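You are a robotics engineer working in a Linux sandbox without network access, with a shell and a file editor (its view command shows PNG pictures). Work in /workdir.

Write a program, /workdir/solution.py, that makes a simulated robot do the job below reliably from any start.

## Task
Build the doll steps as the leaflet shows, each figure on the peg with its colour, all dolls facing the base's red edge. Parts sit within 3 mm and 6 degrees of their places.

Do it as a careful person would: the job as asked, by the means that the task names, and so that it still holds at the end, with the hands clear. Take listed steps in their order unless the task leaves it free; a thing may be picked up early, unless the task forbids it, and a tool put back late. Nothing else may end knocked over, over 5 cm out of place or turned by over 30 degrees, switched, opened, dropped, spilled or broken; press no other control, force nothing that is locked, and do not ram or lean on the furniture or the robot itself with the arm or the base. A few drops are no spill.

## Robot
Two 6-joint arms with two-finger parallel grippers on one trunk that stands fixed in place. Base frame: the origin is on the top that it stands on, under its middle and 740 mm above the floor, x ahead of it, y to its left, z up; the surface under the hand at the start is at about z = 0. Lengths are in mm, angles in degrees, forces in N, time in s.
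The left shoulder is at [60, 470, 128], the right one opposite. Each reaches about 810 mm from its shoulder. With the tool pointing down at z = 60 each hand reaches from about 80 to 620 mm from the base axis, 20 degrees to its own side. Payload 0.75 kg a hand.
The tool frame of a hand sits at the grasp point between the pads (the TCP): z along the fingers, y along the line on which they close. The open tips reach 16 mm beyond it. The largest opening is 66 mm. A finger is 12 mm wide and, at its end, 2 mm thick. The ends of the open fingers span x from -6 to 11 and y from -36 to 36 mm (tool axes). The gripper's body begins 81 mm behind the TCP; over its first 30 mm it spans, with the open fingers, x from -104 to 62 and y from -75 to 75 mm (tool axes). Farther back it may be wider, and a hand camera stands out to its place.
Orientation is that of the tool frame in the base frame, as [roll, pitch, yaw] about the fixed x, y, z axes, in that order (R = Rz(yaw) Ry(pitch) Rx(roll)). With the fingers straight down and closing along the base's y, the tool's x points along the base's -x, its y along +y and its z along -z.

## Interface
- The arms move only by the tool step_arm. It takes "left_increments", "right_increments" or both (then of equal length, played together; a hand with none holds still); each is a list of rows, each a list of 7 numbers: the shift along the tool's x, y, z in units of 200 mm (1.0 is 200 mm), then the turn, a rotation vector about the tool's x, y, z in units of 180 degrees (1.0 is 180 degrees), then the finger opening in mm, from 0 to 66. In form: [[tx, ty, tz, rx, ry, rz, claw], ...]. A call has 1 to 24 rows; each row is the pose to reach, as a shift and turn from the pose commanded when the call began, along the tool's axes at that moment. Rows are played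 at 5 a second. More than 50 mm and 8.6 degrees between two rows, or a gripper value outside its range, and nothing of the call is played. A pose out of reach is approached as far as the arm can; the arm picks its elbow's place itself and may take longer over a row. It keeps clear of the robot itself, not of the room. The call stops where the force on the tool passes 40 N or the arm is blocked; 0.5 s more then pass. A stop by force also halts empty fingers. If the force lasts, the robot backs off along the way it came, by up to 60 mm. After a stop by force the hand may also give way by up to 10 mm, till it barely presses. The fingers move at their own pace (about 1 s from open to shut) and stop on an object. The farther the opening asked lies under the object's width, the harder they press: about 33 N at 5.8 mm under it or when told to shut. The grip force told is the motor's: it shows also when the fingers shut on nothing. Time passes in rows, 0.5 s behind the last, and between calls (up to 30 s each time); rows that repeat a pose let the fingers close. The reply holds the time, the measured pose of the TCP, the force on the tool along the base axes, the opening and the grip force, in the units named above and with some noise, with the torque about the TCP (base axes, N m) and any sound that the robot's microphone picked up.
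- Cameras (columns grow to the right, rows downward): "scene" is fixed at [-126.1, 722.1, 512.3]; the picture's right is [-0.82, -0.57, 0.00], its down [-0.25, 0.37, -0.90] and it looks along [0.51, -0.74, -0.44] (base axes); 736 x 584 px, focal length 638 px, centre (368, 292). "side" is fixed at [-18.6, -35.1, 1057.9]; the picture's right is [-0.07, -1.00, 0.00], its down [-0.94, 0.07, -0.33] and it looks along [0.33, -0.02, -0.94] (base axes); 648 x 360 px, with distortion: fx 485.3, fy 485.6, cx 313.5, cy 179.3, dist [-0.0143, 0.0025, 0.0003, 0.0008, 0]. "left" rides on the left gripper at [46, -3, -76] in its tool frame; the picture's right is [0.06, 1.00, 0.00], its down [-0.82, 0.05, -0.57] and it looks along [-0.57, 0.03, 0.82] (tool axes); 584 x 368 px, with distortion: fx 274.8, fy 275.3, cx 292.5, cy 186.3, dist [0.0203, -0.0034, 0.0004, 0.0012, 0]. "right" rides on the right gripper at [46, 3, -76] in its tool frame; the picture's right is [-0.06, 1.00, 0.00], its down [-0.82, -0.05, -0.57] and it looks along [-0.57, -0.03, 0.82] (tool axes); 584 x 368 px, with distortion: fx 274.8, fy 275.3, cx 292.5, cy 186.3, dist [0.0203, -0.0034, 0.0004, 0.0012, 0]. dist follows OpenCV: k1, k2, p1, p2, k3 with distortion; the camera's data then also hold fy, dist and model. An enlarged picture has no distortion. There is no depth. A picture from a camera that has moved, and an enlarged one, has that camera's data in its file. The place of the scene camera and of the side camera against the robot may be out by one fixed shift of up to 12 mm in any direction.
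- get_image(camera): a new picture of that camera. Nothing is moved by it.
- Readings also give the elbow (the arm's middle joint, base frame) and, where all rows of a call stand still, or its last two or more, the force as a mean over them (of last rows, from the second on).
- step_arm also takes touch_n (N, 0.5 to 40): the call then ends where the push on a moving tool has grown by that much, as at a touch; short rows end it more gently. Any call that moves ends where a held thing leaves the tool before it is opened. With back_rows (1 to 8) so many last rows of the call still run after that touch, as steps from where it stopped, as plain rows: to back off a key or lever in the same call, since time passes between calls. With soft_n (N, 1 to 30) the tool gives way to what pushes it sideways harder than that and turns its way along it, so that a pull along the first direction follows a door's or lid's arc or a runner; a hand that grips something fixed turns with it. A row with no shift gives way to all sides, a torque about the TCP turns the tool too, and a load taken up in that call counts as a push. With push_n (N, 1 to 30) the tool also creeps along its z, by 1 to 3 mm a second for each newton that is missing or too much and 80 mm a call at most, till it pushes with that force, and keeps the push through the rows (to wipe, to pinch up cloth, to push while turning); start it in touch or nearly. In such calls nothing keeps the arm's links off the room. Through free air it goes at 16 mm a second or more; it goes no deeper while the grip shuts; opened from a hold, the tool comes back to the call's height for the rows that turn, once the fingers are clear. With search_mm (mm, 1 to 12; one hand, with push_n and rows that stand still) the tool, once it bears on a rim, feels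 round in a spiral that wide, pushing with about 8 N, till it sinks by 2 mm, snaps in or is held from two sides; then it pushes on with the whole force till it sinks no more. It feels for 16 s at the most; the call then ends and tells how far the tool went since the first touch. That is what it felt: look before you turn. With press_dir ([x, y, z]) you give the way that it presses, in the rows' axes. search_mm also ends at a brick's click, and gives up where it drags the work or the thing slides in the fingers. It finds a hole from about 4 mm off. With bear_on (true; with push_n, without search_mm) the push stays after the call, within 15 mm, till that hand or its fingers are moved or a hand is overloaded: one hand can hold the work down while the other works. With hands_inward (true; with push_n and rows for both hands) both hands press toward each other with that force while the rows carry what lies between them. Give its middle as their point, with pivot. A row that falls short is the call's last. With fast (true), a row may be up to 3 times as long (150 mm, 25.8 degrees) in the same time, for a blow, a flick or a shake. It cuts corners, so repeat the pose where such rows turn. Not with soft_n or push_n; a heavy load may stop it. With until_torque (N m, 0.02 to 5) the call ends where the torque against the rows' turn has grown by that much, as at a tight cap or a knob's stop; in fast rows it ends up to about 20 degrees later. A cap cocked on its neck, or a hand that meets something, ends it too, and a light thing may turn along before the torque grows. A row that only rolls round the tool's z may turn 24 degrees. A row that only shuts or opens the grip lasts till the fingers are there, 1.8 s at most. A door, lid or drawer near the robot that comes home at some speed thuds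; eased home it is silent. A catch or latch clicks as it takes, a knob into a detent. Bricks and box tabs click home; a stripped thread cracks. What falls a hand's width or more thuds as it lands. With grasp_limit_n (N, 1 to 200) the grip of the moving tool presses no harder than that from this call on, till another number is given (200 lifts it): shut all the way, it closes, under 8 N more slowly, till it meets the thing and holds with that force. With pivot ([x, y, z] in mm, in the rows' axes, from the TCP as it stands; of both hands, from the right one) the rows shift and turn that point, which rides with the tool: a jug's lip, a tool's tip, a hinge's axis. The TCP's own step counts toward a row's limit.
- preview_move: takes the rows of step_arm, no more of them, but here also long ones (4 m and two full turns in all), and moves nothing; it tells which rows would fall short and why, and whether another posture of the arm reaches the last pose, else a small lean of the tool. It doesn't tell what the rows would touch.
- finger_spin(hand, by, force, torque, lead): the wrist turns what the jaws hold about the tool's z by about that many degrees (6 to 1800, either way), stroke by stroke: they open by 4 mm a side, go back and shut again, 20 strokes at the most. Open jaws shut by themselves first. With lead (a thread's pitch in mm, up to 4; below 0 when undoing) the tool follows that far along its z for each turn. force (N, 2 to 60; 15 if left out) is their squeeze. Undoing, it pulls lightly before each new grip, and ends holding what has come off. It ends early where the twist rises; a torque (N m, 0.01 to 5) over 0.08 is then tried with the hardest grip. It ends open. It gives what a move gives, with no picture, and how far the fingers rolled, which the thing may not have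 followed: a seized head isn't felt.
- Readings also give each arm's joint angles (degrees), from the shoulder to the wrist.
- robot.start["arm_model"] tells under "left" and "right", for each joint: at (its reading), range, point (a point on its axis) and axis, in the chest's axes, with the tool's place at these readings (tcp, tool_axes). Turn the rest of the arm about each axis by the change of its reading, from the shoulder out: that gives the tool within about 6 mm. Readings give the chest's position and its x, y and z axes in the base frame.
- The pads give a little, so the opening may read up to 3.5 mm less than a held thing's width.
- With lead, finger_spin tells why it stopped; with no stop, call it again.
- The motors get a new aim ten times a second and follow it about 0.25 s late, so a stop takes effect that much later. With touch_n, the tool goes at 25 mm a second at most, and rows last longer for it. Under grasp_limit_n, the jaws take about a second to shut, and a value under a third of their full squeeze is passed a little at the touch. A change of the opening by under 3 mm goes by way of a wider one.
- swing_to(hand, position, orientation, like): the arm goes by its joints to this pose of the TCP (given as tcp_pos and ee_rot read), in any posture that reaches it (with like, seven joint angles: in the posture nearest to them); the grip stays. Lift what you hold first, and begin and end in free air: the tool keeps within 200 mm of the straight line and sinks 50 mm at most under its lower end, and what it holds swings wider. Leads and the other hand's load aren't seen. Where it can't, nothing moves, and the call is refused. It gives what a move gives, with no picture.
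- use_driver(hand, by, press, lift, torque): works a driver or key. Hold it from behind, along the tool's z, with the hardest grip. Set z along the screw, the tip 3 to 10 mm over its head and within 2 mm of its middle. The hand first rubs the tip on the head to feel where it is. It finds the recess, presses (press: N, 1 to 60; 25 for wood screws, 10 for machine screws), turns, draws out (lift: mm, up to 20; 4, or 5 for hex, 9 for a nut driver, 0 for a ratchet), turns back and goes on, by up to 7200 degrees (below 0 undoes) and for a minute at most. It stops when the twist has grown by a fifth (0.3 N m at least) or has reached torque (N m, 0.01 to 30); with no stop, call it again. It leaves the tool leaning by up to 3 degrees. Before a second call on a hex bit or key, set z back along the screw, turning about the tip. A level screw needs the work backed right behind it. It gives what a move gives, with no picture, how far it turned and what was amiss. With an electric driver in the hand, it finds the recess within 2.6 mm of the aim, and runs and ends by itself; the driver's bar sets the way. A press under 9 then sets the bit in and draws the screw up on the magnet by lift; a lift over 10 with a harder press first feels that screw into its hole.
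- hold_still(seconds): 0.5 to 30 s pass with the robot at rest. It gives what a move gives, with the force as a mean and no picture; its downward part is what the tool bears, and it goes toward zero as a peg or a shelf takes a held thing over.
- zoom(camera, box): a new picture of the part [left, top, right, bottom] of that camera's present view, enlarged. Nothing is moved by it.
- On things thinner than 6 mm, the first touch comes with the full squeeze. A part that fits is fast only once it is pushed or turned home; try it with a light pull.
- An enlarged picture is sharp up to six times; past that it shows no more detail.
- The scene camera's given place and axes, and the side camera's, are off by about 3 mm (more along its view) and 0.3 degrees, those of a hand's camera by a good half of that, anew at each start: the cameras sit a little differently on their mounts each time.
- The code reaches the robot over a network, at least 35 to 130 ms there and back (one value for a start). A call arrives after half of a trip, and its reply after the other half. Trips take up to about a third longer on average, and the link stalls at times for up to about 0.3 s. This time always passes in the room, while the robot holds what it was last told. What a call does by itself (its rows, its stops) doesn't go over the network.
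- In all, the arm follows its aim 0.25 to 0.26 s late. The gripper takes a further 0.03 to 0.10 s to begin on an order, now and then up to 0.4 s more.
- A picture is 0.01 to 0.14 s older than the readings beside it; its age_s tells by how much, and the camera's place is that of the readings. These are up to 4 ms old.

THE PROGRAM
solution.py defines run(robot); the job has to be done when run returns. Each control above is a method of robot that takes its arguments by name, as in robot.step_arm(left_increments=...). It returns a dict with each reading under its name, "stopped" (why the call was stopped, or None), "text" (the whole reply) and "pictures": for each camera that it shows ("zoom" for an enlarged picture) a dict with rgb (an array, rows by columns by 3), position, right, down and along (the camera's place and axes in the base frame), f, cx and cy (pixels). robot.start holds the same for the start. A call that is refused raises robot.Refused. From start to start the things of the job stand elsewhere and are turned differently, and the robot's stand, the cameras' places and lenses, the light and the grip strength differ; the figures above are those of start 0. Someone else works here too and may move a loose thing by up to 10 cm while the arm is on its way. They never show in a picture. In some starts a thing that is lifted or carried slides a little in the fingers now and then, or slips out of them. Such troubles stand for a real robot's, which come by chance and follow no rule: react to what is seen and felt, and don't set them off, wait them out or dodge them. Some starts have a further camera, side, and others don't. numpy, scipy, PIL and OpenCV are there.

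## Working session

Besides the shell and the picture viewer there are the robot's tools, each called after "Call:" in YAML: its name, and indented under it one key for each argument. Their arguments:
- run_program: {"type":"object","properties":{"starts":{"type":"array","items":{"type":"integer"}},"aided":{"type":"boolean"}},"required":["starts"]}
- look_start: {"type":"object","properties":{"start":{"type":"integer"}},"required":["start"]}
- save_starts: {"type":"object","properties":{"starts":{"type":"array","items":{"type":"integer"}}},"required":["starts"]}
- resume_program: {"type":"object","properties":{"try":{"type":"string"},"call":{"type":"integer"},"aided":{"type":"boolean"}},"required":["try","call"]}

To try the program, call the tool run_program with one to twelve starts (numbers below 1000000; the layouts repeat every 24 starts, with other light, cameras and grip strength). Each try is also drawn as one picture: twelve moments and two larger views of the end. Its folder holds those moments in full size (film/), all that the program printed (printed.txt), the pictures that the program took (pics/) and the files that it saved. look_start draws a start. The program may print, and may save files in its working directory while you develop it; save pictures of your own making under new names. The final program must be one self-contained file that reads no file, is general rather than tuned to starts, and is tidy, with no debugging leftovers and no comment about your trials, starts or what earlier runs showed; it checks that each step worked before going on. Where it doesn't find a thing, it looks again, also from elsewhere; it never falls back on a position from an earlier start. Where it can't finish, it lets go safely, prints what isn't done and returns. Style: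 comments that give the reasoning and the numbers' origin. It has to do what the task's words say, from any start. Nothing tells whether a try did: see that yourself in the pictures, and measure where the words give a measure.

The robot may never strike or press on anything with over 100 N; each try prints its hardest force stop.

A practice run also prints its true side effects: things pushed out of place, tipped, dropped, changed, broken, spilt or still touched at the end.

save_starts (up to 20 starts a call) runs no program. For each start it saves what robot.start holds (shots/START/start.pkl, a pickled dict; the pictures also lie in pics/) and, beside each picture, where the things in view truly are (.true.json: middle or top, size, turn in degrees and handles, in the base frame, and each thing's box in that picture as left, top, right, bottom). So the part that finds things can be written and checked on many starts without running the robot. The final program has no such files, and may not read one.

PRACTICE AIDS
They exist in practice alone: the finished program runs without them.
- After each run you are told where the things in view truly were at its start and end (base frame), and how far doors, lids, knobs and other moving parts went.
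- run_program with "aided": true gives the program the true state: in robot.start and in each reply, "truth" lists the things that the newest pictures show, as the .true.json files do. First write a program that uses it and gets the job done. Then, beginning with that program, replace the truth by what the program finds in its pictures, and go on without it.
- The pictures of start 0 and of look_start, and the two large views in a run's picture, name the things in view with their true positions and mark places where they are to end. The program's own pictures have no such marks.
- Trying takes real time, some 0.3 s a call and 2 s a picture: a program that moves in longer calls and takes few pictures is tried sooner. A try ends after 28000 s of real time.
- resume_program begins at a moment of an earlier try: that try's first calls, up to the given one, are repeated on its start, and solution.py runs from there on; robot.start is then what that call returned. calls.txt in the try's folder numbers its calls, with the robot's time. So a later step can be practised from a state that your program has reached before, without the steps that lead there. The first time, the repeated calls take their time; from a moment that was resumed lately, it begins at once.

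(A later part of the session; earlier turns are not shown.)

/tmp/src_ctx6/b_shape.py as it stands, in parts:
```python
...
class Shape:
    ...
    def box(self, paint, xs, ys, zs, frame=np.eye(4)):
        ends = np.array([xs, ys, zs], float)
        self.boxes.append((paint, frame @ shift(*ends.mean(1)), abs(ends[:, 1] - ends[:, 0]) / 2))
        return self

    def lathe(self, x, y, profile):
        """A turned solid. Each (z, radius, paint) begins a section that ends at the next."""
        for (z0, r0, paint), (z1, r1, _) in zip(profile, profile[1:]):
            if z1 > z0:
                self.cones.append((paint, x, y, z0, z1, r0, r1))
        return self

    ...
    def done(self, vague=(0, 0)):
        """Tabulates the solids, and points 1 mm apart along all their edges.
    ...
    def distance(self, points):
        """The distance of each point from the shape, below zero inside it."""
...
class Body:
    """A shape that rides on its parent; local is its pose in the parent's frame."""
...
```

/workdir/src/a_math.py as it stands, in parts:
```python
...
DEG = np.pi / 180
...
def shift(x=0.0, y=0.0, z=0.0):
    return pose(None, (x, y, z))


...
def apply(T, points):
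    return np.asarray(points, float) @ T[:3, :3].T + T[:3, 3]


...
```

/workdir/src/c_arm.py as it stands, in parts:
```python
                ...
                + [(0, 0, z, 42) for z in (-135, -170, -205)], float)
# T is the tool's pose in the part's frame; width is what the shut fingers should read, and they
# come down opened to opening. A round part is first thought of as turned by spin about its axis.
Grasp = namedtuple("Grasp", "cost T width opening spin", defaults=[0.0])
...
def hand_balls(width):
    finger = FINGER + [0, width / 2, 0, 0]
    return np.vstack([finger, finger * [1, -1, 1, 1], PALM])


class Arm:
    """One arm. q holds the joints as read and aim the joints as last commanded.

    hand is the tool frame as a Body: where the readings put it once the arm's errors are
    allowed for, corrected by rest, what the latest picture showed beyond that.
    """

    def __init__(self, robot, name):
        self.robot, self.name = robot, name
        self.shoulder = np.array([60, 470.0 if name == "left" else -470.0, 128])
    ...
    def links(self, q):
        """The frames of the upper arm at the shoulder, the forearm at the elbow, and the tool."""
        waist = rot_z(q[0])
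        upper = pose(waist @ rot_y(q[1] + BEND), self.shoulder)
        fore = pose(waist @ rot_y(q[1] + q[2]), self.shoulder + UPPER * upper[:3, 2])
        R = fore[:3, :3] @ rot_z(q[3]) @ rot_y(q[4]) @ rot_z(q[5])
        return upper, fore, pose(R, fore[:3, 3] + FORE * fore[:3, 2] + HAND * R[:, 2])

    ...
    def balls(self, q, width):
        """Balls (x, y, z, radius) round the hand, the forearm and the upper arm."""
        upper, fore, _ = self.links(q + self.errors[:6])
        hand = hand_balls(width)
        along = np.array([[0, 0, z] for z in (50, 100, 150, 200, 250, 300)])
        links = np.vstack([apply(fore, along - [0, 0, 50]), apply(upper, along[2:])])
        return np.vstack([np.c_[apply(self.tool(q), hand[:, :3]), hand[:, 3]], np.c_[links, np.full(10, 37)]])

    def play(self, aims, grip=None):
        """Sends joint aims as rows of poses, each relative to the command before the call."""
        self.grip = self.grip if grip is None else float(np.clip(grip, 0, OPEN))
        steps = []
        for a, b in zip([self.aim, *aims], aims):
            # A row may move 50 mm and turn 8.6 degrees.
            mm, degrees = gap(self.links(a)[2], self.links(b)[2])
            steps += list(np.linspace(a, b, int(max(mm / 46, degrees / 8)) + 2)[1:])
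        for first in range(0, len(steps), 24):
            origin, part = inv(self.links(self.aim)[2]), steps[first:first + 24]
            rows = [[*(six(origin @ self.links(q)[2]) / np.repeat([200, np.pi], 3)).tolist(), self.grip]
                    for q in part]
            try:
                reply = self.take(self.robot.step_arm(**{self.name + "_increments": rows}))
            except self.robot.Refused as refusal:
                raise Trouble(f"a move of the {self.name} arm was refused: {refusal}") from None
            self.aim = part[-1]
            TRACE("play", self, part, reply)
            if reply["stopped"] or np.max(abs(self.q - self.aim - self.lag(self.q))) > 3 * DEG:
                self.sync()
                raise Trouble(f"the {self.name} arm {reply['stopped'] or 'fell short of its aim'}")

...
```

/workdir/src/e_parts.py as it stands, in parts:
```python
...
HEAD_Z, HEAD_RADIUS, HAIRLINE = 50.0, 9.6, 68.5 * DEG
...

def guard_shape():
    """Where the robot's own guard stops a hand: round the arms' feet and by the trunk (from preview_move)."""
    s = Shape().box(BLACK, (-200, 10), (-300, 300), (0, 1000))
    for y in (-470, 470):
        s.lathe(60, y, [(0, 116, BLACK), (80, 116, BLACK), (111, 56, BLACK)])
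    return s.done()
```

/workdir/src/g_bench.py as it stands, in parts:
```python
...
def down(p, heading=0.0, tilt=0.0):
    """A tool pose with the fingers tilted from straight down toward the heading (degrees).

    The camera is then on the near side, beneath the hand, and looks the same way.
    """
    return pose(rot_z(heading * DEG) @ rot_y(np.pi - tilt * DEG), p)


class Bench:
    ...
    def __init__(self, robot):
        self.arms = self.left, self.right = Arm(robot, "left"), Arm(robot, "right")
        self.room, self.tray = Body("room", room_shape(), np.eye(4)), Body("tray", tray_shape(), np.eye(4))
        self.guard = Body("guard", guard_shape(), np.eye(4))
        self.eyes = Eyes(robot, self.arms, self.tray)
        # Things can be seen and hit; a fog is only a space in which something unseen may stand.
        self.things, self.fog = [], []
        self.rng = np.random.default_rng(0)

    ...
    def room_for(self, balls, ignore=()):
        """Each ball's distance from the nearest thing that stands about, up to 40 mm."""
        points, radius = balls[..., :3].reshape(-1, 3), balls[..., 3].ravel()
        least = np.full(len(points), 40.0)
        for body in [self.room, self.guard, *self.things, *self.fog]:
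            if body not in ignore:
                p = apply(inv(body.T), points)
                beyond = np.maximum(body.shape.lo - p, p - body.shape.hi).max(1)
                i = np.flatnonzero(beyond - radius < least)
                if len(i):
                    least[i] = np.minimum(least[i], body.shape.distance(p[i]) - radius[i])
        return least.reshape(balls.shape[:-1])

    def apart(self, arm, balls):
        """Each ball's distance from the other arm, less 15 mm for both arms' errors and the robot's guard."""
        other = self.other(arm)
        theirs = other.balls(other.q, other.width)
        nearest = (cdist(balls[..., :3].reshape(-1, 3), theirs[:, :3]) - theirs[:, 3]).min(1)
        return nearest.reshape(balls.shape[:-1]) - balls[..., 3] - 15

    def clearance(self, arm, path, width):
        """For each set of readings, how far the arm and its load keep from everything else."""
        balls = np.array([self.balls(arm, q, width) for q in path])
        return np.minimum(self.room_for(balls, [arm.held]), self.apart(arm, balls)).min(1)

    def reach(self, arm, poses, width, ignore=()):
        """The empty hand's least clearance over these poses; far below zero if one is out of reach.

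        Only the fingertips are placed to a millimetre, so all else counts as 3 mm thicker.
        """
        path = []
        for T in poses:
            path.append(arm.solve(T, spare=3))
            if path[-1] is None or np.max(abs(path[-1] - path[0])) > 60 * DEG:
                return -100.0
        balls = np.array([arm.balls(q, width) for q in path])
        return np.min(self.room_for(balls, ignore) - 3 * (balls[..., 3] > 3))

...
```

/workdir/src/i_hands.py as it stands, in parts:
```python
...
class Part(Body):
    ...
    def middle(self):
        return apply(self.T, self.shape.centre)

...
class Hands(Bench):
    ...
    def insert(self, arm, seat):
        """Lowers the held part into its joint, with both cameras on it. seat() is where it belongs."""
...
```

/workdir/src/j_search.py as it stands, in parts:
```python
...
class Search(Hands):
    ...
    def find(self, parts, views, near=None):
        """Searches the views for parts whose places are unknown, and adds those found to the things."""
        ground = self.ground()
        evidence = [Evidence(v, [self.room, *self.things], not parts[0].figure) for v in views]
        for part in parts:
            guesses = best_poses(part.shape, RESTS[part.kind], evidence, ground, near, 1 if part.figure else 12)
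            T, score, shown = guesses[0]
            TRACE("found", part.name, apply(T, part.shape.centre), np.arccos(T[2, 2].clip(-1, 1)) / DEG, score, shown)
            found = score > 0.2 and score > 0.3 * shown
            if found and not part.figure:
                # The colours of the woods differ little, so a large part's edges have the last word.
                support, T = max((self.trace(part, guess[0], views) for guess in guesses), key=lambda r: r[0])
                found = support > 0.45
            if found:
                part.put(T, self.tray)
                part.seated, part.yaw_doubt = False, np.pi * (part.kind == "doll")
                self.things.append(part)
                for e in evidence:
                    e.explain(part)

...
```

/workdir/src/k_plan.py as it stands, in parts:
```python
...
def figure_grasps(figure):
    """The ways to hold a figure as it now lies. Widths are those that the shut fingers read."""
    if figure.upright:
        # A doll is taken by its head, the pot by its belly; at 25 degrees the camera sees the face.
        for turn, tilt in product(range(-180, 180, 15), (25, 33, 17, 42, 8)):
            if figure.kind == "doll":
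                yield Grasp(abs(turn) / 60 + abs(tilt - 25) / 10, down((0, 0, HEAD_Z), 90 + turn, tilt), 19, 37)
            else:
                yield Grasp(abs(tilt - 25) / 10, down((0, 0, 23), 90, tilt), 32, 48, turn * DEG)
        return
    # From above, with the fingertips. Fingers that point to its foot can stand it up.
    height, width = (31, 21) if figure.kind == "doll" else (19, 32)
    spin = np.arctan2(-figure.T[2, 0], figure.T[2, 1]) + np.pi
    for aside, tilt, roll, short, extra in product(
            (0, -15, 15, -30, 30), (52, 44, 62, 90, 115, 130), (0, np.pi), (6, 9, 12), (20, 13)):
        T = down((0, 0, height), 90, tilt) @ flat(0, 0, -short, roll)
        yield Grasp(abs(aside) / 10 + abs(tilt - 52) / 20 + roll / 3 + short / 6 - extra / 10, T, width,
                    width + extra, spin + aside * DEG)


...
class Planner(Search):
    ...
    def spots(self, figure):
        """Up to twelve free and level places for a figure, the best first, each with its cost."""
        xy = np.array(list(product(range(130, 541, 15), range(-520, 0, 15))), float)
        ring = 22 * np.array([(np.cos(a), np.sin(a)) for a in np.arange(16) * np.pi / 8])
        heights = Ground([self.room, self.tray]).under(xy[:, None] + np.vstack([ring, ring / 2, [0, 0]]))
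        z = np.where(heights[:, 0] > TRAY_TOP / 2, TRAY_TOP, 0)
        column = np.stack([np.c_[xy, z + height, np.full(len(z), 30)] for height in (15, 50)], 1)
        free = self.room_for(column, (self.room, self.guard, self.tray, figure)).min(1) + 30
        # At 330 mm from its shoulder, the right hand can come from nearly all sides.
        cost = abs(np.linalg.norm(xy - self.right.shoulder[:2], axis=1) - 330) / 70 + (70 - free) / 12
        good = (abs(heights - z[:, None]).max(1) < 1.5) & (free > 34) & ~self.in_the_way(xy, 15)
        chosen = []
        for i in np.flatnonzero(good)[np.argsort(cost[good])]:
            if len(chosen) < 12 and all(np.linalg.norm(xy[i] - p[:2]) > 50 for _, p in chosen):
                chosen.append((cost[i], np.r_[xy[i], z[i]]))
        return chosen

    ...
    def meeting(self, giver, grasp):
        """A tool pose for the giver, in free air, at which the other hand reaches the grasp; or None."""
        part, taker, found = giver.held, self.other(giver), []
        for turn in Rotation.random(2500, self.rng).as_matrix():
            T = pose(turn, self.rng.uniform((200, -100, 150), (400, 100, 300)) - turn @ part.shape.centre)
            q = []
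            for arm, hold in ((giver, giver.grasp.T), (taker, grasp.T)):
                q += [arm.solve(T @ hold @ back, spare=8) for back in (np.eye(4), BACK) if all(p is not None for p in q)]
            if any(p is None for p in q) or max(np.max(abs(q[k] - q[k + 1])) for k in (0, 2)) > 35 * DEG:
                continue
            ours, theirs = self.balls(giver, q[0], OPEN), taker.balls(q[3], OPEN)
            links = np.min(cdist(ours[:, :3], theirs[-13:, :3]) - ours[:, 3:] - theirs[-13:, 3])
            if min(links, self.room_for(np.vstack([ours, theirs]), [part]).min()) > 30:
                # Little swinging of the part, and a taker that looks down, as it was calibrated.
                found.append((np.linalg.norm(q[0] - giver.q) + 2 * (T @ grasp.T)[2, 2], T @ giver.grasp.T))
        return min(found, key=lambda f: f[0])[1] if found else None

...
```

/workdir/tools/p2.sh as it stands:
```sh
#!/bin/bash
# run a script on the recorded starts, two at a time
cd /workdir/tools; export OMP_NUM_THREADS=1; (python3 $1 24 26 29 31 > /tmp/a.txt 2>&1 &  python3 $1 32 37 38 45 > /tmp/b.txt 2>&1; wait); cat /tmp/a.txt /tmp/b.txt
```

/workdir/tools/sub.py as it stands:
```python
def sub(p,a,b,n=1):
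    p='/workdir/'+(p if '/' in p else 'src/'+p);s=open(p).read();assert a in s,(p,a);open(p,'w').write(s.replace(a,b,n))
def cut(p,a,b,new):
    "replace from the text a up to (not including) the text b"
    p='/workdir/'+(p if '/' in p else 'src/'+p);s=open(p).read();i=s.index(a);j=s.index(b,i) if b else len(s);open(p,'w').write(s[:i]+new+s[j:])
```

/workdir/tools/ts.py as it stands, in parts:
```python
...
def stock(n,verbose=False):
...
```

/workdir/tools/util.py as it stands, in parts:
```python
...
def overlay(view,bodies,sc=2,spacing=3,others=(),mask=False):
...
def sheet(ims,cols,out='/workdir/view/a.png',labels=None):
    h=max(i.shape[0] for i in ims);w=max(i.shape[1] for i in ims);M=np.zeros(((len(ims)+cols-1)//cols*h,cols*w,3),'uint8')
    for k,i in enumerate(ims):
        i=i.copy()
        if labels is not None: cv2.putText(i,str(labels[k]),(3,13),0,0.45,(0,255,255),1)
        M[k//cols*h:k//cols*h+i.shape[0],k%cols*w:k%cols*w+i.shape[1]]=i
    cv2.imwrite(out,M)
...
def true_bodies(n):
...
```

```bash
cd /workdir; cat > /tmp/e.py <<'E'
import sys; sys.path.insert(0,'tools')
from sub import *
cut('e_parts.py','\n\ndef guard_shape',None,'')
sub('c_arm.py','''# T is the tool's pose in the part's frame;''','''# Where the robot's own guard stops a hand, as preview_move tells it: by the trunk and round the arms' feet.
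GUARD = Shape().box(BLACK, (-200, 10), (-300, 300), (0, 1000))
for foot in (-470, 470):
    GUARD.lathe(60, foot, [(0, 116, BLACK), (80, 116, BLACK), (111, 56, BLACK)])
# T is the tool's pose in the part's frame;''')
sub('c_arm.py','''    def play(self''','''    def leeway(self, q, width):
        """The hand's room from the guard, which goes by the readings. No touch is at stake, so it counts thrice."""
        hand = hand_balls(width)
        return 3 * np.min(GUARD.distance(apply(self.links(q)[2], hand[:, :3])) - hand[:, 3])

    def play(self''')
sub('g_bench.py','''        self.guard = Body("guard", guard_shape(), np.eye(4))\n''','')
sub('g_bench.py','[self.room, self.guard, *self.things','[self.room, *self.things')
sub('g_bench.py','''        return np.minimum(self.room_for(balls, [arm.held]), self.apart(arm, balls)).min(1)''','''        room = np.minimum(self.room_for(balls, [arm.held]), self.apart(arm, balls)).min(1)
        return np.minimum(room, [arm.leeway(q, width) for q in path])''')
sub('g_bench.py','''        return np.min(self.room_for(balls, ignore) - 3 * (balls[..., 3] > 3))''','''        room = np.min(self.room_for(balls, ignore) - 3 * (balls[..., 3] > 3))
        return min(room, *(arm.leeway(q, width) for q in path))''')
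sub('k_plan.py','(self.room, self.guard, self.tray, figure)','(self.room, self.tray, figure)')
cut('k_plan.py','        for turn, tilt in product(range(-180, 180, 15), (25, 33','        return\n','''        for turn, tilt in product(range(-180, 180, 15), (25, 33, 17, 42, 8, -12, -25)):
            # Tilted back and gripping with the fingertips, the hand gets nearest to its own foot.
            cost, tips = abs(tilt - 25) / 10, shift(-6, 0, -6) if tilt < 0 else np.eye(4)
            if figure.kind == "doll":
                yield Grasp(cost + abs(turn) / 60, down((0, 0, HEAD_Z), 90 + turn, tilt) @ tips, 19, 37)
            else:
                yield Grasp(cost, down((0, 0, 23), 90, tilt) @ tips, 32, 48, turn * DEG)
''')
sub('k_plan.py','''            ours, theirs = self.balls(giver''','''            ours, theirs = self.balls(giver''')
E
python3 /tmp/e.py; cat src/b_shape.py src/a_math.py; cd tools;  (timeout 500 python3 dry2.py 5 > /tmp/d1.txt 2>&1 &) ; timeout 500 python3 dry2.py 0; sleep 3; cat /tmp/d1.txt
```

```text
from a_math import *

# --------------------------------------------------------------------------------------
# Shapes: unions of boxes and upright cone sections. One model serves to predict the edges
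# that a camera sees, to tell what hides what, and to keep the hands clear.
# --------------------------------------------------------------------------------------
(NOTHING, WOOD, PALE, FELT, RED, GREEN, YELLOW, ORANGE, WHITE, PINK, BLUE, PURPLE, BLACK, GREY,
 SKIN, BROWN, PEG, HEAD, HOLE) = range(19)


class Shape:
    def __init__(self):
        self.boxes, self.cones = [], []

    def box(self, paint, xs, ys, zs, frame=np.eye(4)):
        ends = np.array([xs, ys, zs], float)
        self.boxes.append((paint, frame @ shift(*ends.mean(1)), abs(ends[:, 1] - ends[:, 0]) / 2))
        return self

    def lathe(self, x, y, profile):
        """A turned solid. Each (z, radius, paint) begins a section that ends at the next."""
        for (z0, r0, paint), (z1, r1, _) in zip(profile, profile[1:]):
            if z1 > z0:
                self.cones.append((paint, x, y, z0, z1, r0, r1))
        return self

    def disc(self, paint, x, y, z0, z1, radius):
        return self.lathe(x, y, [(z0, radius, paint), (z1, radius, paint)])

    def done(self, vague=(0, 0)):
        """Tabulates the solids, and points 1 mm apart along all their edges.

        Between the vague heights, the real edges are not like the model's.
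        """
        self.vague = vague
        self.paint = np.array([b[0] for b in self.boxes] + [c[0] for c in self.cones], int)
        self.R = np.array([b[1][:3, :3] for b in self.boxes]).reshape(-1, 3, 3)
        self.middle = np.array([b[1][:3, 3] for b in self.boxes]).reshape(-1, 3)
        self.half = np.array([b[2] for b in self.boxes]).reshape(-1, 3)
        self.cone = np.array([c[1:] for c in self.cones], float).reshape(-1, 6).T
        points, along = [], []
        for _, T, half in self.boxes:
            for axis in range(3):
                n = int(2 * half[axis] + 0.63)
                for a, b in ((1, 1), (1, -1), (-1, 1), (-1, -1)):
                    p = np.tile(np.roll([0, a, b], axis) * half, (n, 1))
                    p[:, axis] = ((np.arange(n) + 0.5) / n * 2 - 1) * half[axis]
                    points.append(apply(T, p))
                    along.append(np.tile(T[:3, axis], (n, 1)))
        rims = {(x, y, z, r) for _, x, y, z0, z1, r0, r1 in self.cones for z, r in ((z0, r0), (z1, r1))}
        for x, y, z, r in sorted(rims):
            a = np.linspace(0, 2 * np.pi, int(6.3 * r + 0.63), endpoint=False)
            points.append(np.c_[x + r * np.cos(a), y + r * np.sin(a), np.full(len(a), z)])
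            along.append(np.c_[-np.sin(a), np.cos(a), 0 * a])
        self.points, self.along = np.vstack(points), np.vstack(along)
        self.lo, self.hi = self.points.min(0), self.points.max(0)
        self.centre, self.radius = (self.lo + self.hi) / 2, np.linalg.norm(self.hi - self.lo) / 2
        return self

    @cached_property
    def skin(self):
        """Random points on the surface, with their paints and normals, as seen from all round."""
        rng, found = np.random.default_rng(0), []
        for eye in self.centre + 2000 * unit(rng.normal(size=(40, 3))):
            rays = unit(rng.uniform(self.lo, self.hi, (150, 3)) - eye)
            t, paint, normal = self.cast(eye, rays)
            found.append(np.c_[eye + t[:, None] * rays, paint, normal][np.isfinite(t)])
        found = rng.permutation(np.vstack(found))
        return found[:, :3], found[:, 3].astype(int), found[:, 4:]

    @cached_property
    def balls(self):
        """The surface as small balls (x, y, z, radius), close enough that no doll fits between."""
        points = np.vstack([self.points, self.skin[0]])
        points = points[np.unique(np.floor(points / (11 if self.radius < 50 else 17)), axis=0, return_index=True)[1]]
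        return np.c_[points, np.zeros(len(points))]

    def edges(self, eye):
        """Edge points and their directions, with the cones' outlines as seen from the eye."""
        x, y, z0, z1, r0, r1 = self.cone
        points, along = [self.points], [self.along]
        slope = (r1 - r0) / (z1 - z0)
        cosine = (r0 + slope * (eye[2] - z0)) / (np.hypot(eye[0] - x, eye[1] - y) + 1e-9)
        length = np.hypot(z1 - z0, r1 - r0)
        for i in np.flatnonzero((abs(cosine) < 1) & (length > 0.9)):
            n = int(length[i] + 0.63)
            t = (np.arange(n)[:, None] + 0.5) / n
            for sign in (1, -1):
                a = np.arctan2(eye[1] - y[i], eye[0] - x[i]) + sign * np.arccos(cosine[i])
                p = np.array([x[i] + r0[i] * np.cos(a), y[i] + r0[i] * np.sin(a), z0[i]])
                q = np.array([x[i] + r1[i] * np.cos(a), y[i] + r1[i] * np.sin(a), z1[i]])
                points.append(p + t * (q - p))
                along.append(np.tile((q - p) / length[i], (n, 1)))
        return np.vstack(points), np.vstack(along)

    def cast(self, eye, rays):
        """Where rays from the eye first hit: distance (inf if not), paint, surface normal."""
        hits, rows = [], np.arange(len(rays))
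        with np.errstate(divide="ignore", invalid="ignore"):
            if self.boxes:
                o = np.einsum("mji,mj->im", self.R, eye - self.middle)
                d = [rays @ self.R[:, :, k].T + 1e-12 for k in range(3)]
                enter = [(-np.sign(d[k]) * self.half[:, k] - o[k]) / d[k] for k in range(3)]
                leave = [enter[k] + 2 * self.half[:, k] / abs(d[k]) for k in range(3)]
                t = np.maximum(np.maximum(enter[0], enter[1]), enter[2])
                hits.append(np.where((t > 0) & (t <= np.minimum(np.minimum(leave[0], leave[1]), leave[2])),
                                     t, np.inf))
            if self.cones:
                x, y, z0, z1, r0, r1 = self.cone
                slope = (r1 - r0) / (z1 - z0)
                ox, oy, radius = eye[0] - x, eye[1] - y, r0 + slope * (eye[2] - z0)
                dx, dy, dz = rays[:, :1], rays[:, 1:2], rays[:, 2:] + 1e-12
                a = dx * dx + dy * dy - (slope * dz) ** 2
                b = ox * dx + oy * dy - radius * slope * dz
                wall = (-b - np.sqrt(b * b - a * (ox * ox + oy * oy - radius * radius))) / a
                z = eye[2] + wall * dz
                wall = np.where((z >= z0) & (z <= z1) & (wall > 0), wall, np.inf)
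                lid = (np.where(dz < 0, z1, z0) - eye[2]) / dz
                inside = (ox + lid * dx) ** 2 + (oy + lid * dy) ** 2 <= np.where(dz < 0, r1, r0) ** 2
                lid = np.where(inside & (lid > 0), lid, np.inf)
                hits.append(np.minimum(wall, lid))
        hits = np.hstack(hits)
        first = hits.argmin(1)
        t = hits[rows, first]
        normal = np.zeros((len(rays), 3))
        i = np.flatnonzero(np.isfinite(t) & (first < len(self.boxes)))
        if len(i):
            normal[i] = self.R[first[i], :, np.argmax([e[i, first[i]] for e in enter], 0)]
        i = np.flatnonzero(np.isfinite(t) & (first >= len(self.boxes)))
        if len(i):
            c = first[i] - len(self.boxes)
            out = unit(eye[:2] + t[i, None] * rays[i, :2] - np.c_[x[c], y[c]])
            normal[i] = np.where((lid[i, c] < wall[i, c])[:, None], [0, 0, 1.0], unit(np.c_[out, -slope[c]]))
        normal *= -np.sign(np.sum(normal * rays, 1, keepdims=True))
        return t, np.where(np.isfinite(t), self.paint[first], NOTHING), normal

    def distance(self, points):
        """The distance of each point from the shape, below zero inside it."""
        parts = []
        if self.boxes:
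            offset = np.einsum("mji,mj->im", self.R, self.middle)
            d = [abs(points @ self.R[:, :, k].T - offset[k]) - self.half[:, k] for k in range(3)]
            parts.append(np.sqrt(sum(np.maximum(e, 0) ** 2 for e in d))
                         + np.minimum(np.maximum(np.maximum(d[0], d[1]), d[2]), 0))
        if self.cones:
            x, y, z0, z1, r0, r1 = self.cone
            z = points[:, 2:]
            radius = r0 + (r1 - r0) * np.clip((z - z0) / (z1 - z0), 0, 1)
            dr = np.hypot(points[:, :1] - x, points[:, 1:2] - y) - radius
            dz = np.maximum(z0 - z, z - z1)
            parts.append(np.hypot(np.maximum(dr, 0), np.maximum(dz, 0)) + np.minimum(np.maximum(dr, dz), 0))
        return np.hstack(parts).min(1)


class Body:
    """A shape that rides on its parent; local is its pose in the parent's frame."""

    def __init__(self, name, shape, local, parent=None):
        self.name, self.shape, self.local, self.parent = name, shape, local, parent

    @property
    def T(self):
        return self.local if self.parent is None else self.parent.T @ self.local

    def put(self, T, parent):
        self.local, self.parent = inv(parent.T) @ T, parent

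    def rides_on(self, other):
        return self is other or (self.parent is not None and self.parent.rides_on(other))

    def doubt(self, frame, mm, degrees):
        """The square root of a pose covariance, from spreads along and about the frame's axes."""
        T = inv(self.T) @ frame
        R = T[:3, :3]
        return np.block([[R, np.cross(T[:3, 3], R.T).T], [np.zeros((3, 3)), R]]) * spread(mm, degrees)

    def level_doubt(self, mm, degrees, sink=0.0, lean=0.0):
        """doubt() for a thing that may have slid and turned on what it rests on."""
        return self.doubt(shift(*apply(self.T, self.shape.centre)), (mm, mm, sink), (lean, lean, degrees))


def cast(bodies, eye, rays):
    """Shape.cast over many bodies, with unit rays in the base frame."""
    t, paint, normal = np.full(len(rays), np.inf), np.zeros(len(rays), int), np.zeros((len(rays), 3))
    for body in bodies:
        T = body.T
        R = T[:3, :3]
        o, d = R.T @ (eye - T[:3, 3]), rays @ R + 1e-12
        a, b = (body.shape.lo - 0.5 - o) / d, (body.shape.hi + 0.5 - o) / d
        enter, leave = np.minimum(a, b).max(1), np.maximum(a, b).min(1)
        i = np.flatnonzero((enter < leave) & (leave > 0) & (enter < t))
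        if len(i):
            ti, pi, ni = body.shape.cast(o, d[i])
            nearer = ti < t[i]
            i = i[nearer]
            t[i], paint[i], normal[i] = ti[nearer], pi[nearer], ni[nearer] @ R.T
    return t, paint, normal
from collections import namedtuple
from contextlib import suppress
from copy import copy
from functools import cache, cached_property
from itertools import product

import cv2
import numpy as np
from scipy.linalg import block_diag
from scipy.ndimage import (distance_transform_edt, gaussian_filter, gaussian_filter1d, map_coordinates,
                           minimum_filter)
from scipy.optimize import least_squares
from scipy.spatial.distance import cdist
from scipy.spatial.transform import Rotation

cv2.setNumThreads(1)
import sys; TRACE = lambda *a: sys.modules["dev"].trace(*a) if "dev" in sys.modules else None

# --------------------------------------------------------------------------------------
# Poses: 4 x 4 matrices, lengths in mm, angles in radians (DEG converts).
# --------------------------------------------------------------------------------------
DEG = np.pi / 180


def rot_x(a):
    c, s = np.cos(a), np.sin(a)
    return np.array([[1.0, 0, 0], [0, c, -s], [0, s, c]])


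def rot_y(a):
    c, s = np.cos(a), np.sin(a)
    return np.array([[c, 0, s], [0, 1.0, 0], [-s, 0, c]])


def rot_z(a):
    c, s = np.cos(a), np.sin(a)
    return np.array([[c, -s, 0], [s, c, 0], [0, 0, 1.0]])


def pose(R=None, p=(0, 0, 0)):
    T = np.eye(4)
    if R is not None:
        T[:3, :3] = R
    T[:3, 3] = p
    return T


def shift(x=0.0, y=0.0, z=0.0):
    return pose(None, (x, y, z))


def flat(x, y, z, yaw):
    """The pose of something that stands level."""
    return pose(rot_z(yaw), (x, y, z))


def inv(T):
    return pose(T[:3, :3].T, -T[:3, :3].T @ T[:3, 3])


def apply(T, points):
    return np.asarray(points, float) @ T[:3, :3].T + T[:3, 3]


def small(x):
    """Six numbers (shift, rotation vector) as a pose."""
    return pose(cv2.Rodrigues(np.array(x[3:6], float))[0], x[:3])


def six(T):
    """The inverse of small()."""
    return np.r_[T[:3, 3], Rotation.from_matrix(T[:3, :3]).as_rotvec()]


def between(A, B, share):
    """The pose at that share of the straight way from A to B."""
    return A @ small(six(inv(A) @ B) * share)


def gap(A, B):
    """How far two poses lie apart, as (mm, degrees)."""
    x = six(inv(A) @ B)
    return np.linalg.norm(x[:3]), np.linalg.norm(x[3:]) / DEG


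def yaw_of(T):
    return np.arctan2(T[1, 0] - T[0, 1], T[0, 0] + T[1, 1])


def wrap(a):
    return (a + np.pi) % (2 * np.pi) - np.pi


def unit(v):
    return v / (np.linalg.norm(v, axis=-1, keepdims=True) + 1e-12)


def spread(mm, degrees):
    """Six standard deviations, for shifts along and turns about x, y and z."""
    return np.r_[np.broadcast_to(mm, 3), np.broadcast_to(degrees, 3) * DEG].astype(float)
Traceback (most recent call last):
  File "/workdir/tools/dry2.py", line 32, in <module>
    LOG.clear();rb=Rb(n);t=time.time();j=Dry(rb);j.n=n;j.build()
                                                       ~~~~~~~^^
  File "/workdir/src/l_job.py", line 233, in build
    self.take_stock()
    ~~~~~~~~~~~~~~~^^
  File "/workdir/tools/dry2.py", line 25, in take_stock
    s.things.append(Body('leaflet',leaflet_shape(),shift(-200,212,0)@pose(rot_x(-33*DEG)),s.tray));s.overview(False)
                                                                                                   ~~~~~~~~~~^^^^^^^
  File "/workdir/src/j_search.py", line 37, in overview
    self.park(self.other(arm))
    ~~~~~~~~~^^^^^^^^^^^^^^^^^
  File "/workdir/src/g_bench.py", line 134, in park
    self.travel(arm, down((270, arm.shoulder[1] * 0.92, 270)), OPEN, pushy)
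    ~~~~~~~~~~~^^^^^^^^^^^^^^^^^^^^^^^^^^^^^^^^^^^^^^^^^^^^^^^^^^^^^^^^^^^^
  File "/workdir/src/g_bench.py", line 150, in travel
    stops = self.route(arm, goal, width)
  File "/workdir/src/g_bench.py", line 80, in route
    at_ends = self.clearance(arm, ends, width)
  File "/workdir/src/g_bench.py", line 61, in clearance
    return np.minimum(room, [arm.leeway(q, width) for q in path])
                             ~~~~~~~~~~^^^^^^^^^^
  File "/workdir/src/c_arm.py", line 146, in leeway
    return 3 * np.min(GUARD.distance(apply(self.links(q)[2], hand[:, :3])) - hand[:, 3])
                      ~~~~~~~~~~~~~~^^^^^^^^^^^^^^^^^^^^^^^^^^^^^^^^^^^^^^
  File "/workdir/src/b_shape.py", line 141, in distance
    offset = np.einsum("mji,mj->im", self.R, self.middle)
                                     ^^^^^^
AttributeError: 'Shape' object has no attribute 'R'Traceback (most recent call last):
  File "/workdir/tools/dry2.py", line 32, in <module>
    LOG.clear();rb=Rb(n);t=time.time();j=Dry(rb);j.n=n;j.build()
                                                       ~~~~~~~^^
  File "/workdir/src/l_job.py", line 233, in build
    self.take_stock()
    ~~~~~~~~~~~~~~~^^
  File "/workdir/tools/dry2.py", line 25, in take_stock
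    s.things.append(Body('leaflet',leaflet_shape(),shift(-200,212,0)@pose(rot_x(-33*DEG)),s.tray));s.overview(False)
                                                                                                   ~~~~~~~~~~^^^^^^^
  File "/workdir/src/j_search.py", line 37, in overview
    self.park(self.other(arm))
    ~~~~~~~~~^^^^^^^^^^^^^^^^^
  File "/workdir/src/g_bench.py", line 134, in park
    self.travel(arm, down((270, arm.shoulder[1] * 0.92, 270)), OPEN, pushy)
    ~~~~~~~~~~~^^^^^^^^^^^^^^^^^^^^^^^^^^^^^^^^^^^^^^^^^^^^^^^^^^^^^^^^^^^^
  File "/workdir/src/g_bench.py", line 150, in travel
    stops = self.route(arm, goal, width)
  File "/workdir/src/g_bench.py", line 80, in route
    at_ends = self.clearance(arm, ends, width)
  File "/workdir/src/g_bench.py", line 61, in clearance
    return np.minimum(room, [arm.leeway(q, width) for q in path])
                             ~~~~~~~~~~^^^^^^^^^^
  File "/workdir/src/c_arm.py", line 146, in leeway
    return 3 * np.min(GUARD.distance(apply(self.links(q)[2], hand[:, :3])) - hand[:, 3])
                      ~~~~~~~~~~~~~~^^^^^^^^^^^^^^^^^^^^^^^^^^^^^^^^^^^^^^
  File "/workdir/src/b_shape.py", line 141, in distance
    offset = np.einsum("mji,mj->im", self.R, self.middle)
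                                     ^^^^^^
AttributeError: 'Shape' object has no attribute 'R'
```

```bash
cd /workdir; cat > /tmp/e.py <<'E'
import sys; sys.path.insert(0,'tools')
from sub import *
cut('c_arm.py',"# Where the robot's own guard","# T is the tool's pose",'')
sub('c_arm.py','''class Arm:
''','''@cache
def guard_shape():
    """Where the robot's own guard stops a hand, as preview_move tells it: by the trunk and the arms' feet."""
    s = Shape().box(BLACK, (-200, 10), (-300, 300), (0, 1000))
    for y in (-470, 470):
        s.lathe(60, y, [(0, 116, BLACK), (80, 116, BLACK), (111, 56, BLACK)])
    return s.done()


class Arm:
''')
sub('c_arm.py','GUARD.distance','guard_shape().distance')
E
python3 /tmp/e.py; cd tools;  (timeout 500 python3 dry2.py 5 > /tmp/d1.txt 2>&1 &) ; timeout 500 python3 dry2.py 0; sleep 3; cat /tmp/d1.txt; cat ts.py; ls /workdir/runs | grep -v "^01[2-7]" | head -50
```

```text
0 42s rows 2856 missing [] yel0.0>(385,-520) ora2.0>(355,-325) Br16/16 fir0.0 ~22 sec0.0 greL0.5 ~22 ~22 yelL0.0 redL0.0 arcL0.0 bla0.0 pot2.7>(307,-194 lying) pot-0.5>(280,-205) pot0.0 red5.2>(280,-205) red0.0 ~22 ora0.0 gre0.0>(370,-355) gre0.0 pur0.0 whi0.0 pin0.0 blu0.0 ~22 yel0.0 ~22
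5 28s rows 2321 missing [] pur1.5>(265,-220) Bl42/42 fir0.0 ~22 sec0.0 greL0.5 ~22 yelL0.0 redL0.0 arcL0.0 bla0.0 pot0.0 red0.2 ~22 ora0.0 gre0.0 pur0.0 ~22 whi0.0 pin0.0 blu0.2 yel1.1 ~22
"offline test of take_stock on the recorded surveys"
from replay import *
from j_search import *
import j_search
def stock(n,verbose=False):
    log=pickle.load(open(f'/workdir/runs/011_start{n}/log.pkl','rb'))
    W=Search(Fake(pickle.load(open(f'/workdir/runs/011_start{n}/start.pkl','rb'))))
    V=[W.still(getview(W.eyes,s)) for s in log[:12]];L=[]
    j_search.TRACE=lambda *a:L.append(a)
    t=time.time();W.take_stock(V);t=time.time()-t
    tray,B=true_bodies(n);M=tray.T@inv(W.tray.T)
    print(n,'%.0fs'%t,*[g.round(2) for g in W.eyes.gain.values()],'tray',six(inv(tray.T)@W.tray.T)[[0,1,5]]/[1,1,DEG],'found',np.array([a[2].found for a in L if a[0]=='fit']))
    lf=[b for b in W.things if b.name=='leaflet'][0]
    print('  leaflet',six(lf.local)/spread(1,1),[a[1] for a in L if a[0]=='leaflet'][0].astype(int))
    S={a[1]:a for a in L if a[0]=='found'};o=[]
    for p in [W.base,*W.figures.values()]:
        b=B['toy water pot' if p.name=='pot' else p.name];tr=getattr(b,'truth',None);true=np.array(tr['centre']) if tr else apply(b.T,b.shape.centre)
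        e=apply(M@p.T,p.shape.centre)-true
        o.append('%s %.1f/%.2f e%.0f%s%s'%(p.name.split()[0],S[p.name][4],S[p.name][4]/(S[p.name][5]+1e-9),np.linalg.norm(e),' t%.0f/%.0f'%(S[p.name][3],tr['tilt']) if tr and (tr['tilt'] or S[p.name][3]>1) else '' if tr else ' y%.1f'%(yaw_of(inv(b.T)@M@p.T)/DEG),'' if p in W.things else ' LOST'))
    print('  ',' | '.join(o),[k for k in S if k in RACKS])
    return W,V
if __name__=='__main__':
    for n in map(int,sys.argv[1:]): W,V=stock(n)
    sheet([overlay(v,W.things,1,3) for v in V],3,labels=range(12))
003_start5
004_start18
005_start0
006_start14
006_start15
007_start4
007_start7
008_start7
009_start14
009_start7
010_start11
010_start16
010_start2
010_start20
010_start22
011_start24
011_start26
011_start29
011_start31
011_start32
011_start37
011_start38
011_start45
```

```bash
cd /workdir/tools; cat replay.py; sed -i 's/t=time.time();W.take_stock(V);/W.overview=lambda **k:V;t=time.time();W.take_stock();/; s/^    sheet(\[overlay.*$//' ts.py; ./p2.sh ts.py
```

```text
from util import *
STARTS=(24,26,29,31,32,37,38,45)
class Fake:
    def __init__(s,start): s.start=start
def load(n,tray=None):
    log=pickle.load(open(f'/workdir/runs/011_start{n}/log.pkl','rb'))
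    rb=Fake(pickle.load(open(f'/workdir/runs/011_start{n}/start.pkl','rb')))
    L,R=Arm(rb,'left'),Arm(rb,'right')
    return log,L,R,Eyes(rb,[L,R],tray)
def getview(E,s):
    L,R=E.arms;a,o=(L,R) if s['hand']=='left' else (R,L)
    a.q=s['q'];a.width=s['width'];a.rest=np.eye(4);o.rest=np.eye(4);o.q=o.joints(s['other']);o.width=66
    a.hand.local=a.tool(a.q);o.hand.local=o.tool(o.q)
    return E.view(a,s['p'],a.width)
def calibrated(n):
    tray,B=true_bodies(n);log,L,R,E=load(n,tray);V=[]
    kit=[b for b in B.values() if not hasattr(b,'truth')]
    for s in log[:12]:
        v=getview(E,s);t=time.time()
        f=E.locate([v],{b:b.level_doubt(1,.5) for b in kit},[tray]+kit,[tray]+kit)
        v.hand=Body('was',None,inv(tray.T)@v.hand.T,tray);v.found=f.found;v.t=time.time()-t;V.append(v)
    for v in V:
        v.hand.put(E.predict(v,E.state),tray)
        f=E.locate([v],{},[tray]+kit,[tray]+kit,learn=False);v.found2=f.found
    return tray,B,V,E,log
if __name__=='__main__':
    for n in STARTS:
        tray,B,V,E,log=calibrated(n)
        print(n,np.array([v.found for v in V]),np.array([v.found2 for v in V]),'%.2f'%np.mean([v.t for v in V]),tray.T[:2,3],yaw_of(tray.T)/DEG)
        if n==32: sheet([overlay(v,[tray]+[b for b in B.values() if not getattr(b,'truth',{}).get('tilt')],1,mask=True) for v in V],3,labels=range(12))
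24 23s [1.05 1.09 1.19] [1.02 1.01 1.09] tray [-3.8  -3.46  0.83] found [0.72 0.72 0.71 0.83 0.62 0.89 0.81 0.78 0.9  0.84 0.86 0.85 0.73 0.89 0.71 0.7  0.62 0.82 0.81 0.89 0.86 0.85 0.78 0.84 0.84]
  leaflet [-189.37  208.57    0.    -36.92    0.32   -1.02] [288 300 429 432 313 252 252 236 201 188 129 131 136 133  48  18]
   base 5.0/1.62 e1 y-0.6 | blue 2.6/1.88 e4 | purple 1.1/1.46 e2 | pink 2.2/2.00 e3 | orange 2.7/1.97 e3 | yellow 2.8/1.73 e3 | pot 1.6/2.22 e4 t104/104 | green 1.9/1.65 e4 t98/98 | white 2.1/1.83 e3 | red 2.0/1.90 e3 | black 1.5/1.37 e1 []
26 21s [1.07 1.14 1.31] [1.01 1.07 1.22] tray [-0.01 -6.22  0.45] found [0.77 0.74 0.77 0.66 0.8  0.85 0.67 0.73 0.84 0.84 0.83 0.69 0.76 0.85 0.77 0.74 0.66 0.79 0.69 0.84 0.84 0.84 0.72 0.69 0.85]
  leaflet [-191.47  205.74    0.    -30.05   -0.17    0.54] [264 332 553 555 549 340 312 260 226 201 198 135 153 157 191 178]
   base 4.3/1.59 e1 y-0.2 | blue 1.9/2.10 e3 | purple 1.8/1.46 e3 | pink 1.7/1.66 e7 t82/98 | orange 1.7/1.55 e1 | yellow 1.4/1.67 e6 | pot 2.1/1.01 e1 | green 2.3/1.60 e1 | white 1.7/1.40 e3 | red 1.6/1.41 e1 | black 3.0/1.93 e6 []
29 20s [1.27 1.28 1.35] [1.01 1.12 1.25] tray [-0.73 -2.11 -0.06] found [0.7  0.66 0.69 0.69 0.8  0.86 0.73 0.75 0.85 0.81 0.88 0.86 0.7  0.86 0.67 0.69 0.66 0.8  0.74 0.74 0.88 0.86 0.82 0.86 0.88]
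  leaflet [-168.43  214.75   -0.    -34.45   -0.77    2.44] [279 312 425 451 447 329 330 324 303 243 155 193 153  93  53  71]
   base 3.2/1.04 e1 y0.0 | blue 1.9/2.12 e1 | purple 2.4/2.06 e3 | pink 1.0/1.10 e4 | orange 2.0/1.51 e2 | yellow 1.6/1.38 e3 | pot 0.7/0.41 e3 | green 1.8/1.51 e3 | white 1.6/1.33 e2 | red 3.3/2.14 e2 | black 2.2/1.71 e1 []
31 20s [1.03 1.07 1.18] [0.98 0.99 1.07] tray [-5.97 -1.94  0.73] found [0.74 0.82 0.72 0.73 0.78 0.95 0.76 0.84 0.91 0.85 0.82 0.88 0.72 0.95 0.83 0.73 0.71 0.79 0.76 0.89 0.92 0.86 0.82 0.81 0.87]
  leaflet [-179.46  217.71    0.    -39.24    1.09   -3.45] [325 325 498 454 444 369 353 347 237 249 253 250 212 146  82  30]
   base 4.4/1.53 e1 y-0.2 | blue 1.3/1.36 e3 | purple 2.9/1.76 e1 | pink 2.2/1.86 e3 | orange 1.7/1.53 e4 | yellow 2.7/1.93 e2 | pot 1.2/1.15 e1 | green 1.1/1.72 e3 | white 0.9/1.16 e2 | red 1.7/2.11 e2 t98/98 | black 2.4/1.96 e4 []
32 23s [1.26 1.4  1.68] [1.12 1.22 1.41] tray [ 2.25 -4.28 -0.32] found [0.66 0.72 0.66 0.77 0.84 0.88 0.8  0.75 0.82 0.86 0.89 0.88 0.67 0.87 0.78 0.72 0.65 0.86 0.81 0.85 0.88 0.89 0.81 0.73 0.84]
  leaflet [-227.14  209.83   -0.    -30.54    0.33   -1.03] [333 490 491 490 324 310 229 227 241 176 100 110 126 128  26  19]
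   base 5.6/1.89 e1 y0.1 | blue 2.4/1.81 e11 t72/98 | purple 1.7/1.34 e29 t98/98 | pink 2.6/2.02 e2 | orange 2.7/2.21 e2 | yellow 1.2/1.63 e2 | pot 1.3/0.82 e4 | green 1.5/1.47 e5 t89/98 | white 2.0/1.66 e3 | red 3.3/1.95 e1 | black 1.5/1.14 e2 []
37 20s [0.85 0.96 1.12] [1.11 1.28 1.53] tray [ 1.72  3.89 -0.23] found [0.69 0.73 0.8  0.67 0.9  0.72 0.74 0.76 0.8  0.76 0.81 0.68 0.73 0.89 0.79 0.68 0.7  0.74 0.75 0.78 0.81 0.81 0.68 0.74 0.82]
  leaflet [-221.03  212.06   -0.    -34.43    1.05   -3.34] [313 421 436 444 314 315 270 249 254 211 173 144 133  71  60  15]
   base 4.1/1.36 e0 y-0.0 | blue 1.5/1.57 e10 t75/98 | purple 0.5/0.74 e3 | pink 2.6/1.95 e2 | orange 2.2/2.03 e2 | yellow 1.2/0.91 e3 | pot 0.8/0.79 e3 | green 1.9/1.69 e3 | white 2.5/1.91 e2 | red 1.4/1.37 e4 | black 1.5/1.21 e3 []
38 20s [0.9  0.93 1.03] [0.86 0.96 1.1 ] tray [ 1.11 -5.39 -0.53] found [0.65 0.73 0.75 0.64 0.83 0.9  0.83 0.75 0.8  0.88 0.9  0.86 0.67 0.9  0.76 0.73 0.64 0.84 0.83 0.89 0.89 0.86 0.77 0.79 0.84]
  leaflet [-181.1   211.01   -0.    -27.87   -0.3     0.95] [274 376 455 476 474 339 318 272 298 259 174 155 151 150  43   6]
   base 4.3/1.47 e1 y-0.2 | blue 1.8/2.00 e2 | purple 1.8/1.85 e3 | pink 2.8/2.34 e1 | orange 2.4/1.96 e3 | yellow 2.9/2.03 e5 t55/66 | pot 1.5/0.88 e2 | green 1.7/1.33 e4 | white 1.7/1.53 e1 | red 2.1/1.96 e3 | black 2.9/1.93 e2 []
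45 20s [1.06 1.1  1.25] [1.02 1.05 1.18] tray [ 0.42 -1.94  0.04] found [0.67 0.7  0.69 0.63 0.47 0.75 0.62 0.8  0.81 0.84 0.67 0.75 0.76 0.66 0.75 0.68 0.69 0.63 0.75 0.64 0.67 0.81 0.75 0.83 0.79 0.84]
  leaflet [-127.61  215.48   -0.    -34.11   -1.17    3.7 ] [347 339 342 456 478 479 345 368 365 222 217 152 196  90  78  43]
   base 4.6/1.63 e1 y-0.8 | blue 2.9/1.95 e1 | purple 2.5/1.70 e2 | pink 1.5/1.52 e4 | orange 1.3/1.18 e6 t86/98 | yellow 2.3/1.56 e2 | pot 0.8/0.58 e177 t49/0 | green 1.9/1.89 e2 | white 1.0/2.28 e4 t71/75 | red 2.0/1.67 e2 | black 2.7/1.93 e2 []
```

```bash
cd /workdir/tools; cat util.py | head -80; cat > /tmp/q4.py <<'E'
import sys;sys.path.insert(0,'/workdir/tools')
from ts import *
W,V=stock(45)
pickle.dump((W,V),open('/tmp/w45.pkl','wb'))
tray,B=true_bodies(45)
for k,b in B.items():
    t=getattr(b,'truth',None)
    if t: print(k,t['centre'],t['tilt'])
for f in W.figures.values(): print(f.name,f.middle.round())
sheet([overlay(v,list(W.figures.values()),1,3) for v in V[5:]],3,labels=range(5,12))
E
python3 /tmp/q4.py
```

```text
import sys,pickle,json,glob,time,os;sys.path[:0]=['/workdir/src','/workdir/tools']
from f_find import *
np.set_printoptions(precision=2,suppress=True,linewidth=220)
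def bgr(v): return np.ascontiguousarray(np.clip(v.rgb if hasattr(v,'rgb') else v,0,255).astype('uint8')[...,::-1])
def overlay(view,bodies,sc=2,spacing=3,others=(),mask=False):
    I=bgr(view)
    if mask: I[~view.free]=I[~view.free]//2+np.uint8([60,0,60])
    I=cv2.resize(I,None,fx=sc,fy=sc,interpolation=cv2.INTER_CUBIC)
    for b in bodies:
        if not in_sight(view,b): continue
        px=visible_edges(view,b,list(bodies)+list(others),spacing)[1]
        for u in px: cv2.circle(I,tuple(np.rint(((u+.5)*sc-.5)*4).astype(int)),int(1.5*sc),(255,255,0),-1,cv2.LINE_AA,2)
    return I
def sheet(ims,cols,out='/workdir/view/a.png',labels=None):
    h=max(i.shape[0] for i in ims);w=max(i.shape[1] for i in ims);M=np.zeros(((len(ims)+cols-1)//cols*h,cols*w,3),'uint8')
    for k,i in enumerate(ims):
        i=i.copy()
        if labels is not None: cv2.putText(i,str(labels[k]),(3,13),0,0.45,(0,255,255),1)
        M[k//cols*h:k//cols*h+i.shape[0],k%cols*w:k%cols*w+i.shape[1]]=i
    cv2.imwrite(out,M)
def truth_of(n):
    T={}
    for f in glob.glob(f'/workdir/shots/{n%24}/pics/*.true.json'):
        for t in json.load(open(f))['things']: T[t['name'],tuple(t['centre'])]=t
    return list(T.values())
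def startno(): return int(os.getcwd().split('start')[-1].split('_')[0])
PN=dict(red=RED,green=GREEN,yellow=YELLOW,orange=ORANGE,white=WHITE,pink=PINK,blue=BLUE,purple=PURPLE,black=BLACK)
def true_bodies(n):
    "tray and dict of bodies from the saved truth (development only)"
    B={};k=0
    for t in truth_of(n):
        x,y,z=t['centre'];T=flat(x,y,t['foot_top_z'][0],t['yaw']*DEG);nm=t['name']
        if nm=='grooved base': B['base']=Body('base',base_shape(),T)
        elif nm=='stepped side': k+=1;B['side%d'%k]=Body('side%d'%k,side_shape(),T)
        elif nm in TREADS: B[nm]=Body(nm,tread_shape(*TREADS[nm]),T)
        elif 'doll' in nm or 'pot' in nm:
            sh=pot_shape() if 'pot' in nm else doll_shape(PN[nm.split()[0]])
            B[nm]=Body(nm,sh,T);B[nm].truth=t
    a=B['green tread'].T[:2,3];b=(B['side1'].T[:2,3]+B['side2'].T[:2,3])/2
    yaw=np.arctan2(*(b-a)[::-1])-np.arctan2(92-66,212.5+295);K=flat(*a,0,yaw)@shift(295,-66,0)
    tray=Body('tray',tray_shape(),K)
    B['arch']=Body('arch',arch_shape(),K@shift(-295,145.3,29))
    for b in B.values(): b.put(b.T,tray)
    return tray,B
def records(f):
    with open(f,'rb') as h:
        while True:
            try: yield pickle.load(h)
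            except EOFError: return
def kept(run,want=None):
    "number, views, poses, held of each fit in a run"
    for n,vs,T,held in records(f'/workdir/runs/{run}/keep.pkl'):
        if want is not None and n not in want: continue
        V=[]
        for name,png,gain,f,c,cam,free,hand,width in vs:
            v=View(dict(rgb=cv2.imdecode(png,1)*gain,f=f,cx=c[0]+.5,cy=c[1]+.5),Body(name,None,hand),inv(hand)@cam);v.free=cv2.imdecode(free,0)>0;v.name=name;v.width=width;v.gain=gain;V.append(v)
        yield n,V,T,held
def shape_of(k):
    return (pot_shape() if 'pot' in k else doll_shape(PN[k.split()[0]]) if 'doll' in k else tread_shape(*TREADS[k]) if 'tread' in k else globals()[k.rstrip('12').split()[-1]+'_shape']())
45 19s [1.06 1.1  1.25] [1.02 1.05 1.18] tray [ 0.42 -1.94  0.04] found [0.67 0.7  0.69 0.63 0.47 0.75 0.62 0.8  0.81 0.84 0.67 0.75 0.76 0.66 0.75 0.68 0.69 0.63 0.75 0.64 0.67 0.81 0.75 0.83 0.79 0.84]
  leaflet [-127.61  215.48   -0.    -34.11   -1.17    3.7 ] [347 339 342 456 478 479 345 368 365 222 217 152 196  90  78  43]
   base 4.6/1.63 e1 y-0.8 | blue 2.9/1.95 e1 | purple 2.5/1.70 e2 | pink 1.5/1.52 e4 | orange 1.3/1.18 e6 t86/98 | yellow 2.3/1.56 e2 | pot 0.8/0.58 e177 t49/0 | green 1.9/1.89 e2 | white 1.0/2.28 e4 t71/75 | red 2.0/1.67 e2 | black 2.7/1.93 e2 []Traceback (most recent call last):
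  File "/tmp/q4.py", line 4, in <module>
    pickle.dump((W,V),open('/tmp/w45.pkl','wb'))
    ~~~~~~~~~~~^^^^^^^^^^^^^^^^^^^^^^^^^^^^^^^^^
AttributeError: Can't get local object 'stock.<locals>.<lambda>'
```

```bash
cd /workdir/tools; sed -i 's/^pickle.dump/del W.overview;pickle.dump/' /tmp/q4.py; python3 /tmp/q4.py
```

```text
45 18s [1.06 1.1  1.25] [1.02 1.05 1.18] tray [ 0.42 -1.94  0.04] found [0.67 0.7  0.69 0.63 0.47 0.75 0.62 0.8  0.81 0.84 0.67 0.75 0.76 0.66 0.75 0.68 0.69 0.63 0.75 0.64 0.67 0.81 0.75 0.83 0.79 0.84]
  leaflet [-127.61  215.48   -0.    -34.11   -1.17    3.7 ] [347 339 342 456 478 479 345 368 365 222 217 152 196  90  78  43]
   base 4.6/1.63 e1 y-0.8 | blue 2.9/1.95 e1 | purple 2.5/1.70 e2 | pink 1.5/1.52 e4 | orange 1.3/1.18 e6 t86/98 | yellow 2.3/1.56 e2 | pot 0.8/0.58 e177 t49/0 | green 1.9/1.89 e2 | white 1.0/2.28 e4 t71/75 | red 2.0/1.67 e2 | black 2.7/1.93 e2 []
yellow doll [300.0, -210.0, 48.0] 0
blue doll [505.0, -20.0, 48.0] 0
pink doll [368.0, -416.0, 48.0] 0
white doll [168.0, -336.0, 21.0] 75
purple doll [425.0, -401.0, 48.0] 0
green doll [200.0, -439.0, 30.0] 0
orange doll [127.0, -295.0, 12.0] 98
red doll [561.0, -152.0, 35.0] 0
toy water pot [337.0, -326.0, 48.0] 0
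black doll [432.0, -278.0, 53.0] 0
blue doll [503. -19.  48.]
purple doll [ 422. -401.   48.]
pink doll [ 365. -420.   48.]
orange doll [ 121. -298.   17.]
yellow doll [ 297. -211.   48.]
pot [ 159. -335.   29.]
green doll [ 196. -439.   30.]
white doll [ 164. -336.   23.]
red doll [ 557. -153.   35.]
black doll [ 429. -280.   52.]
```

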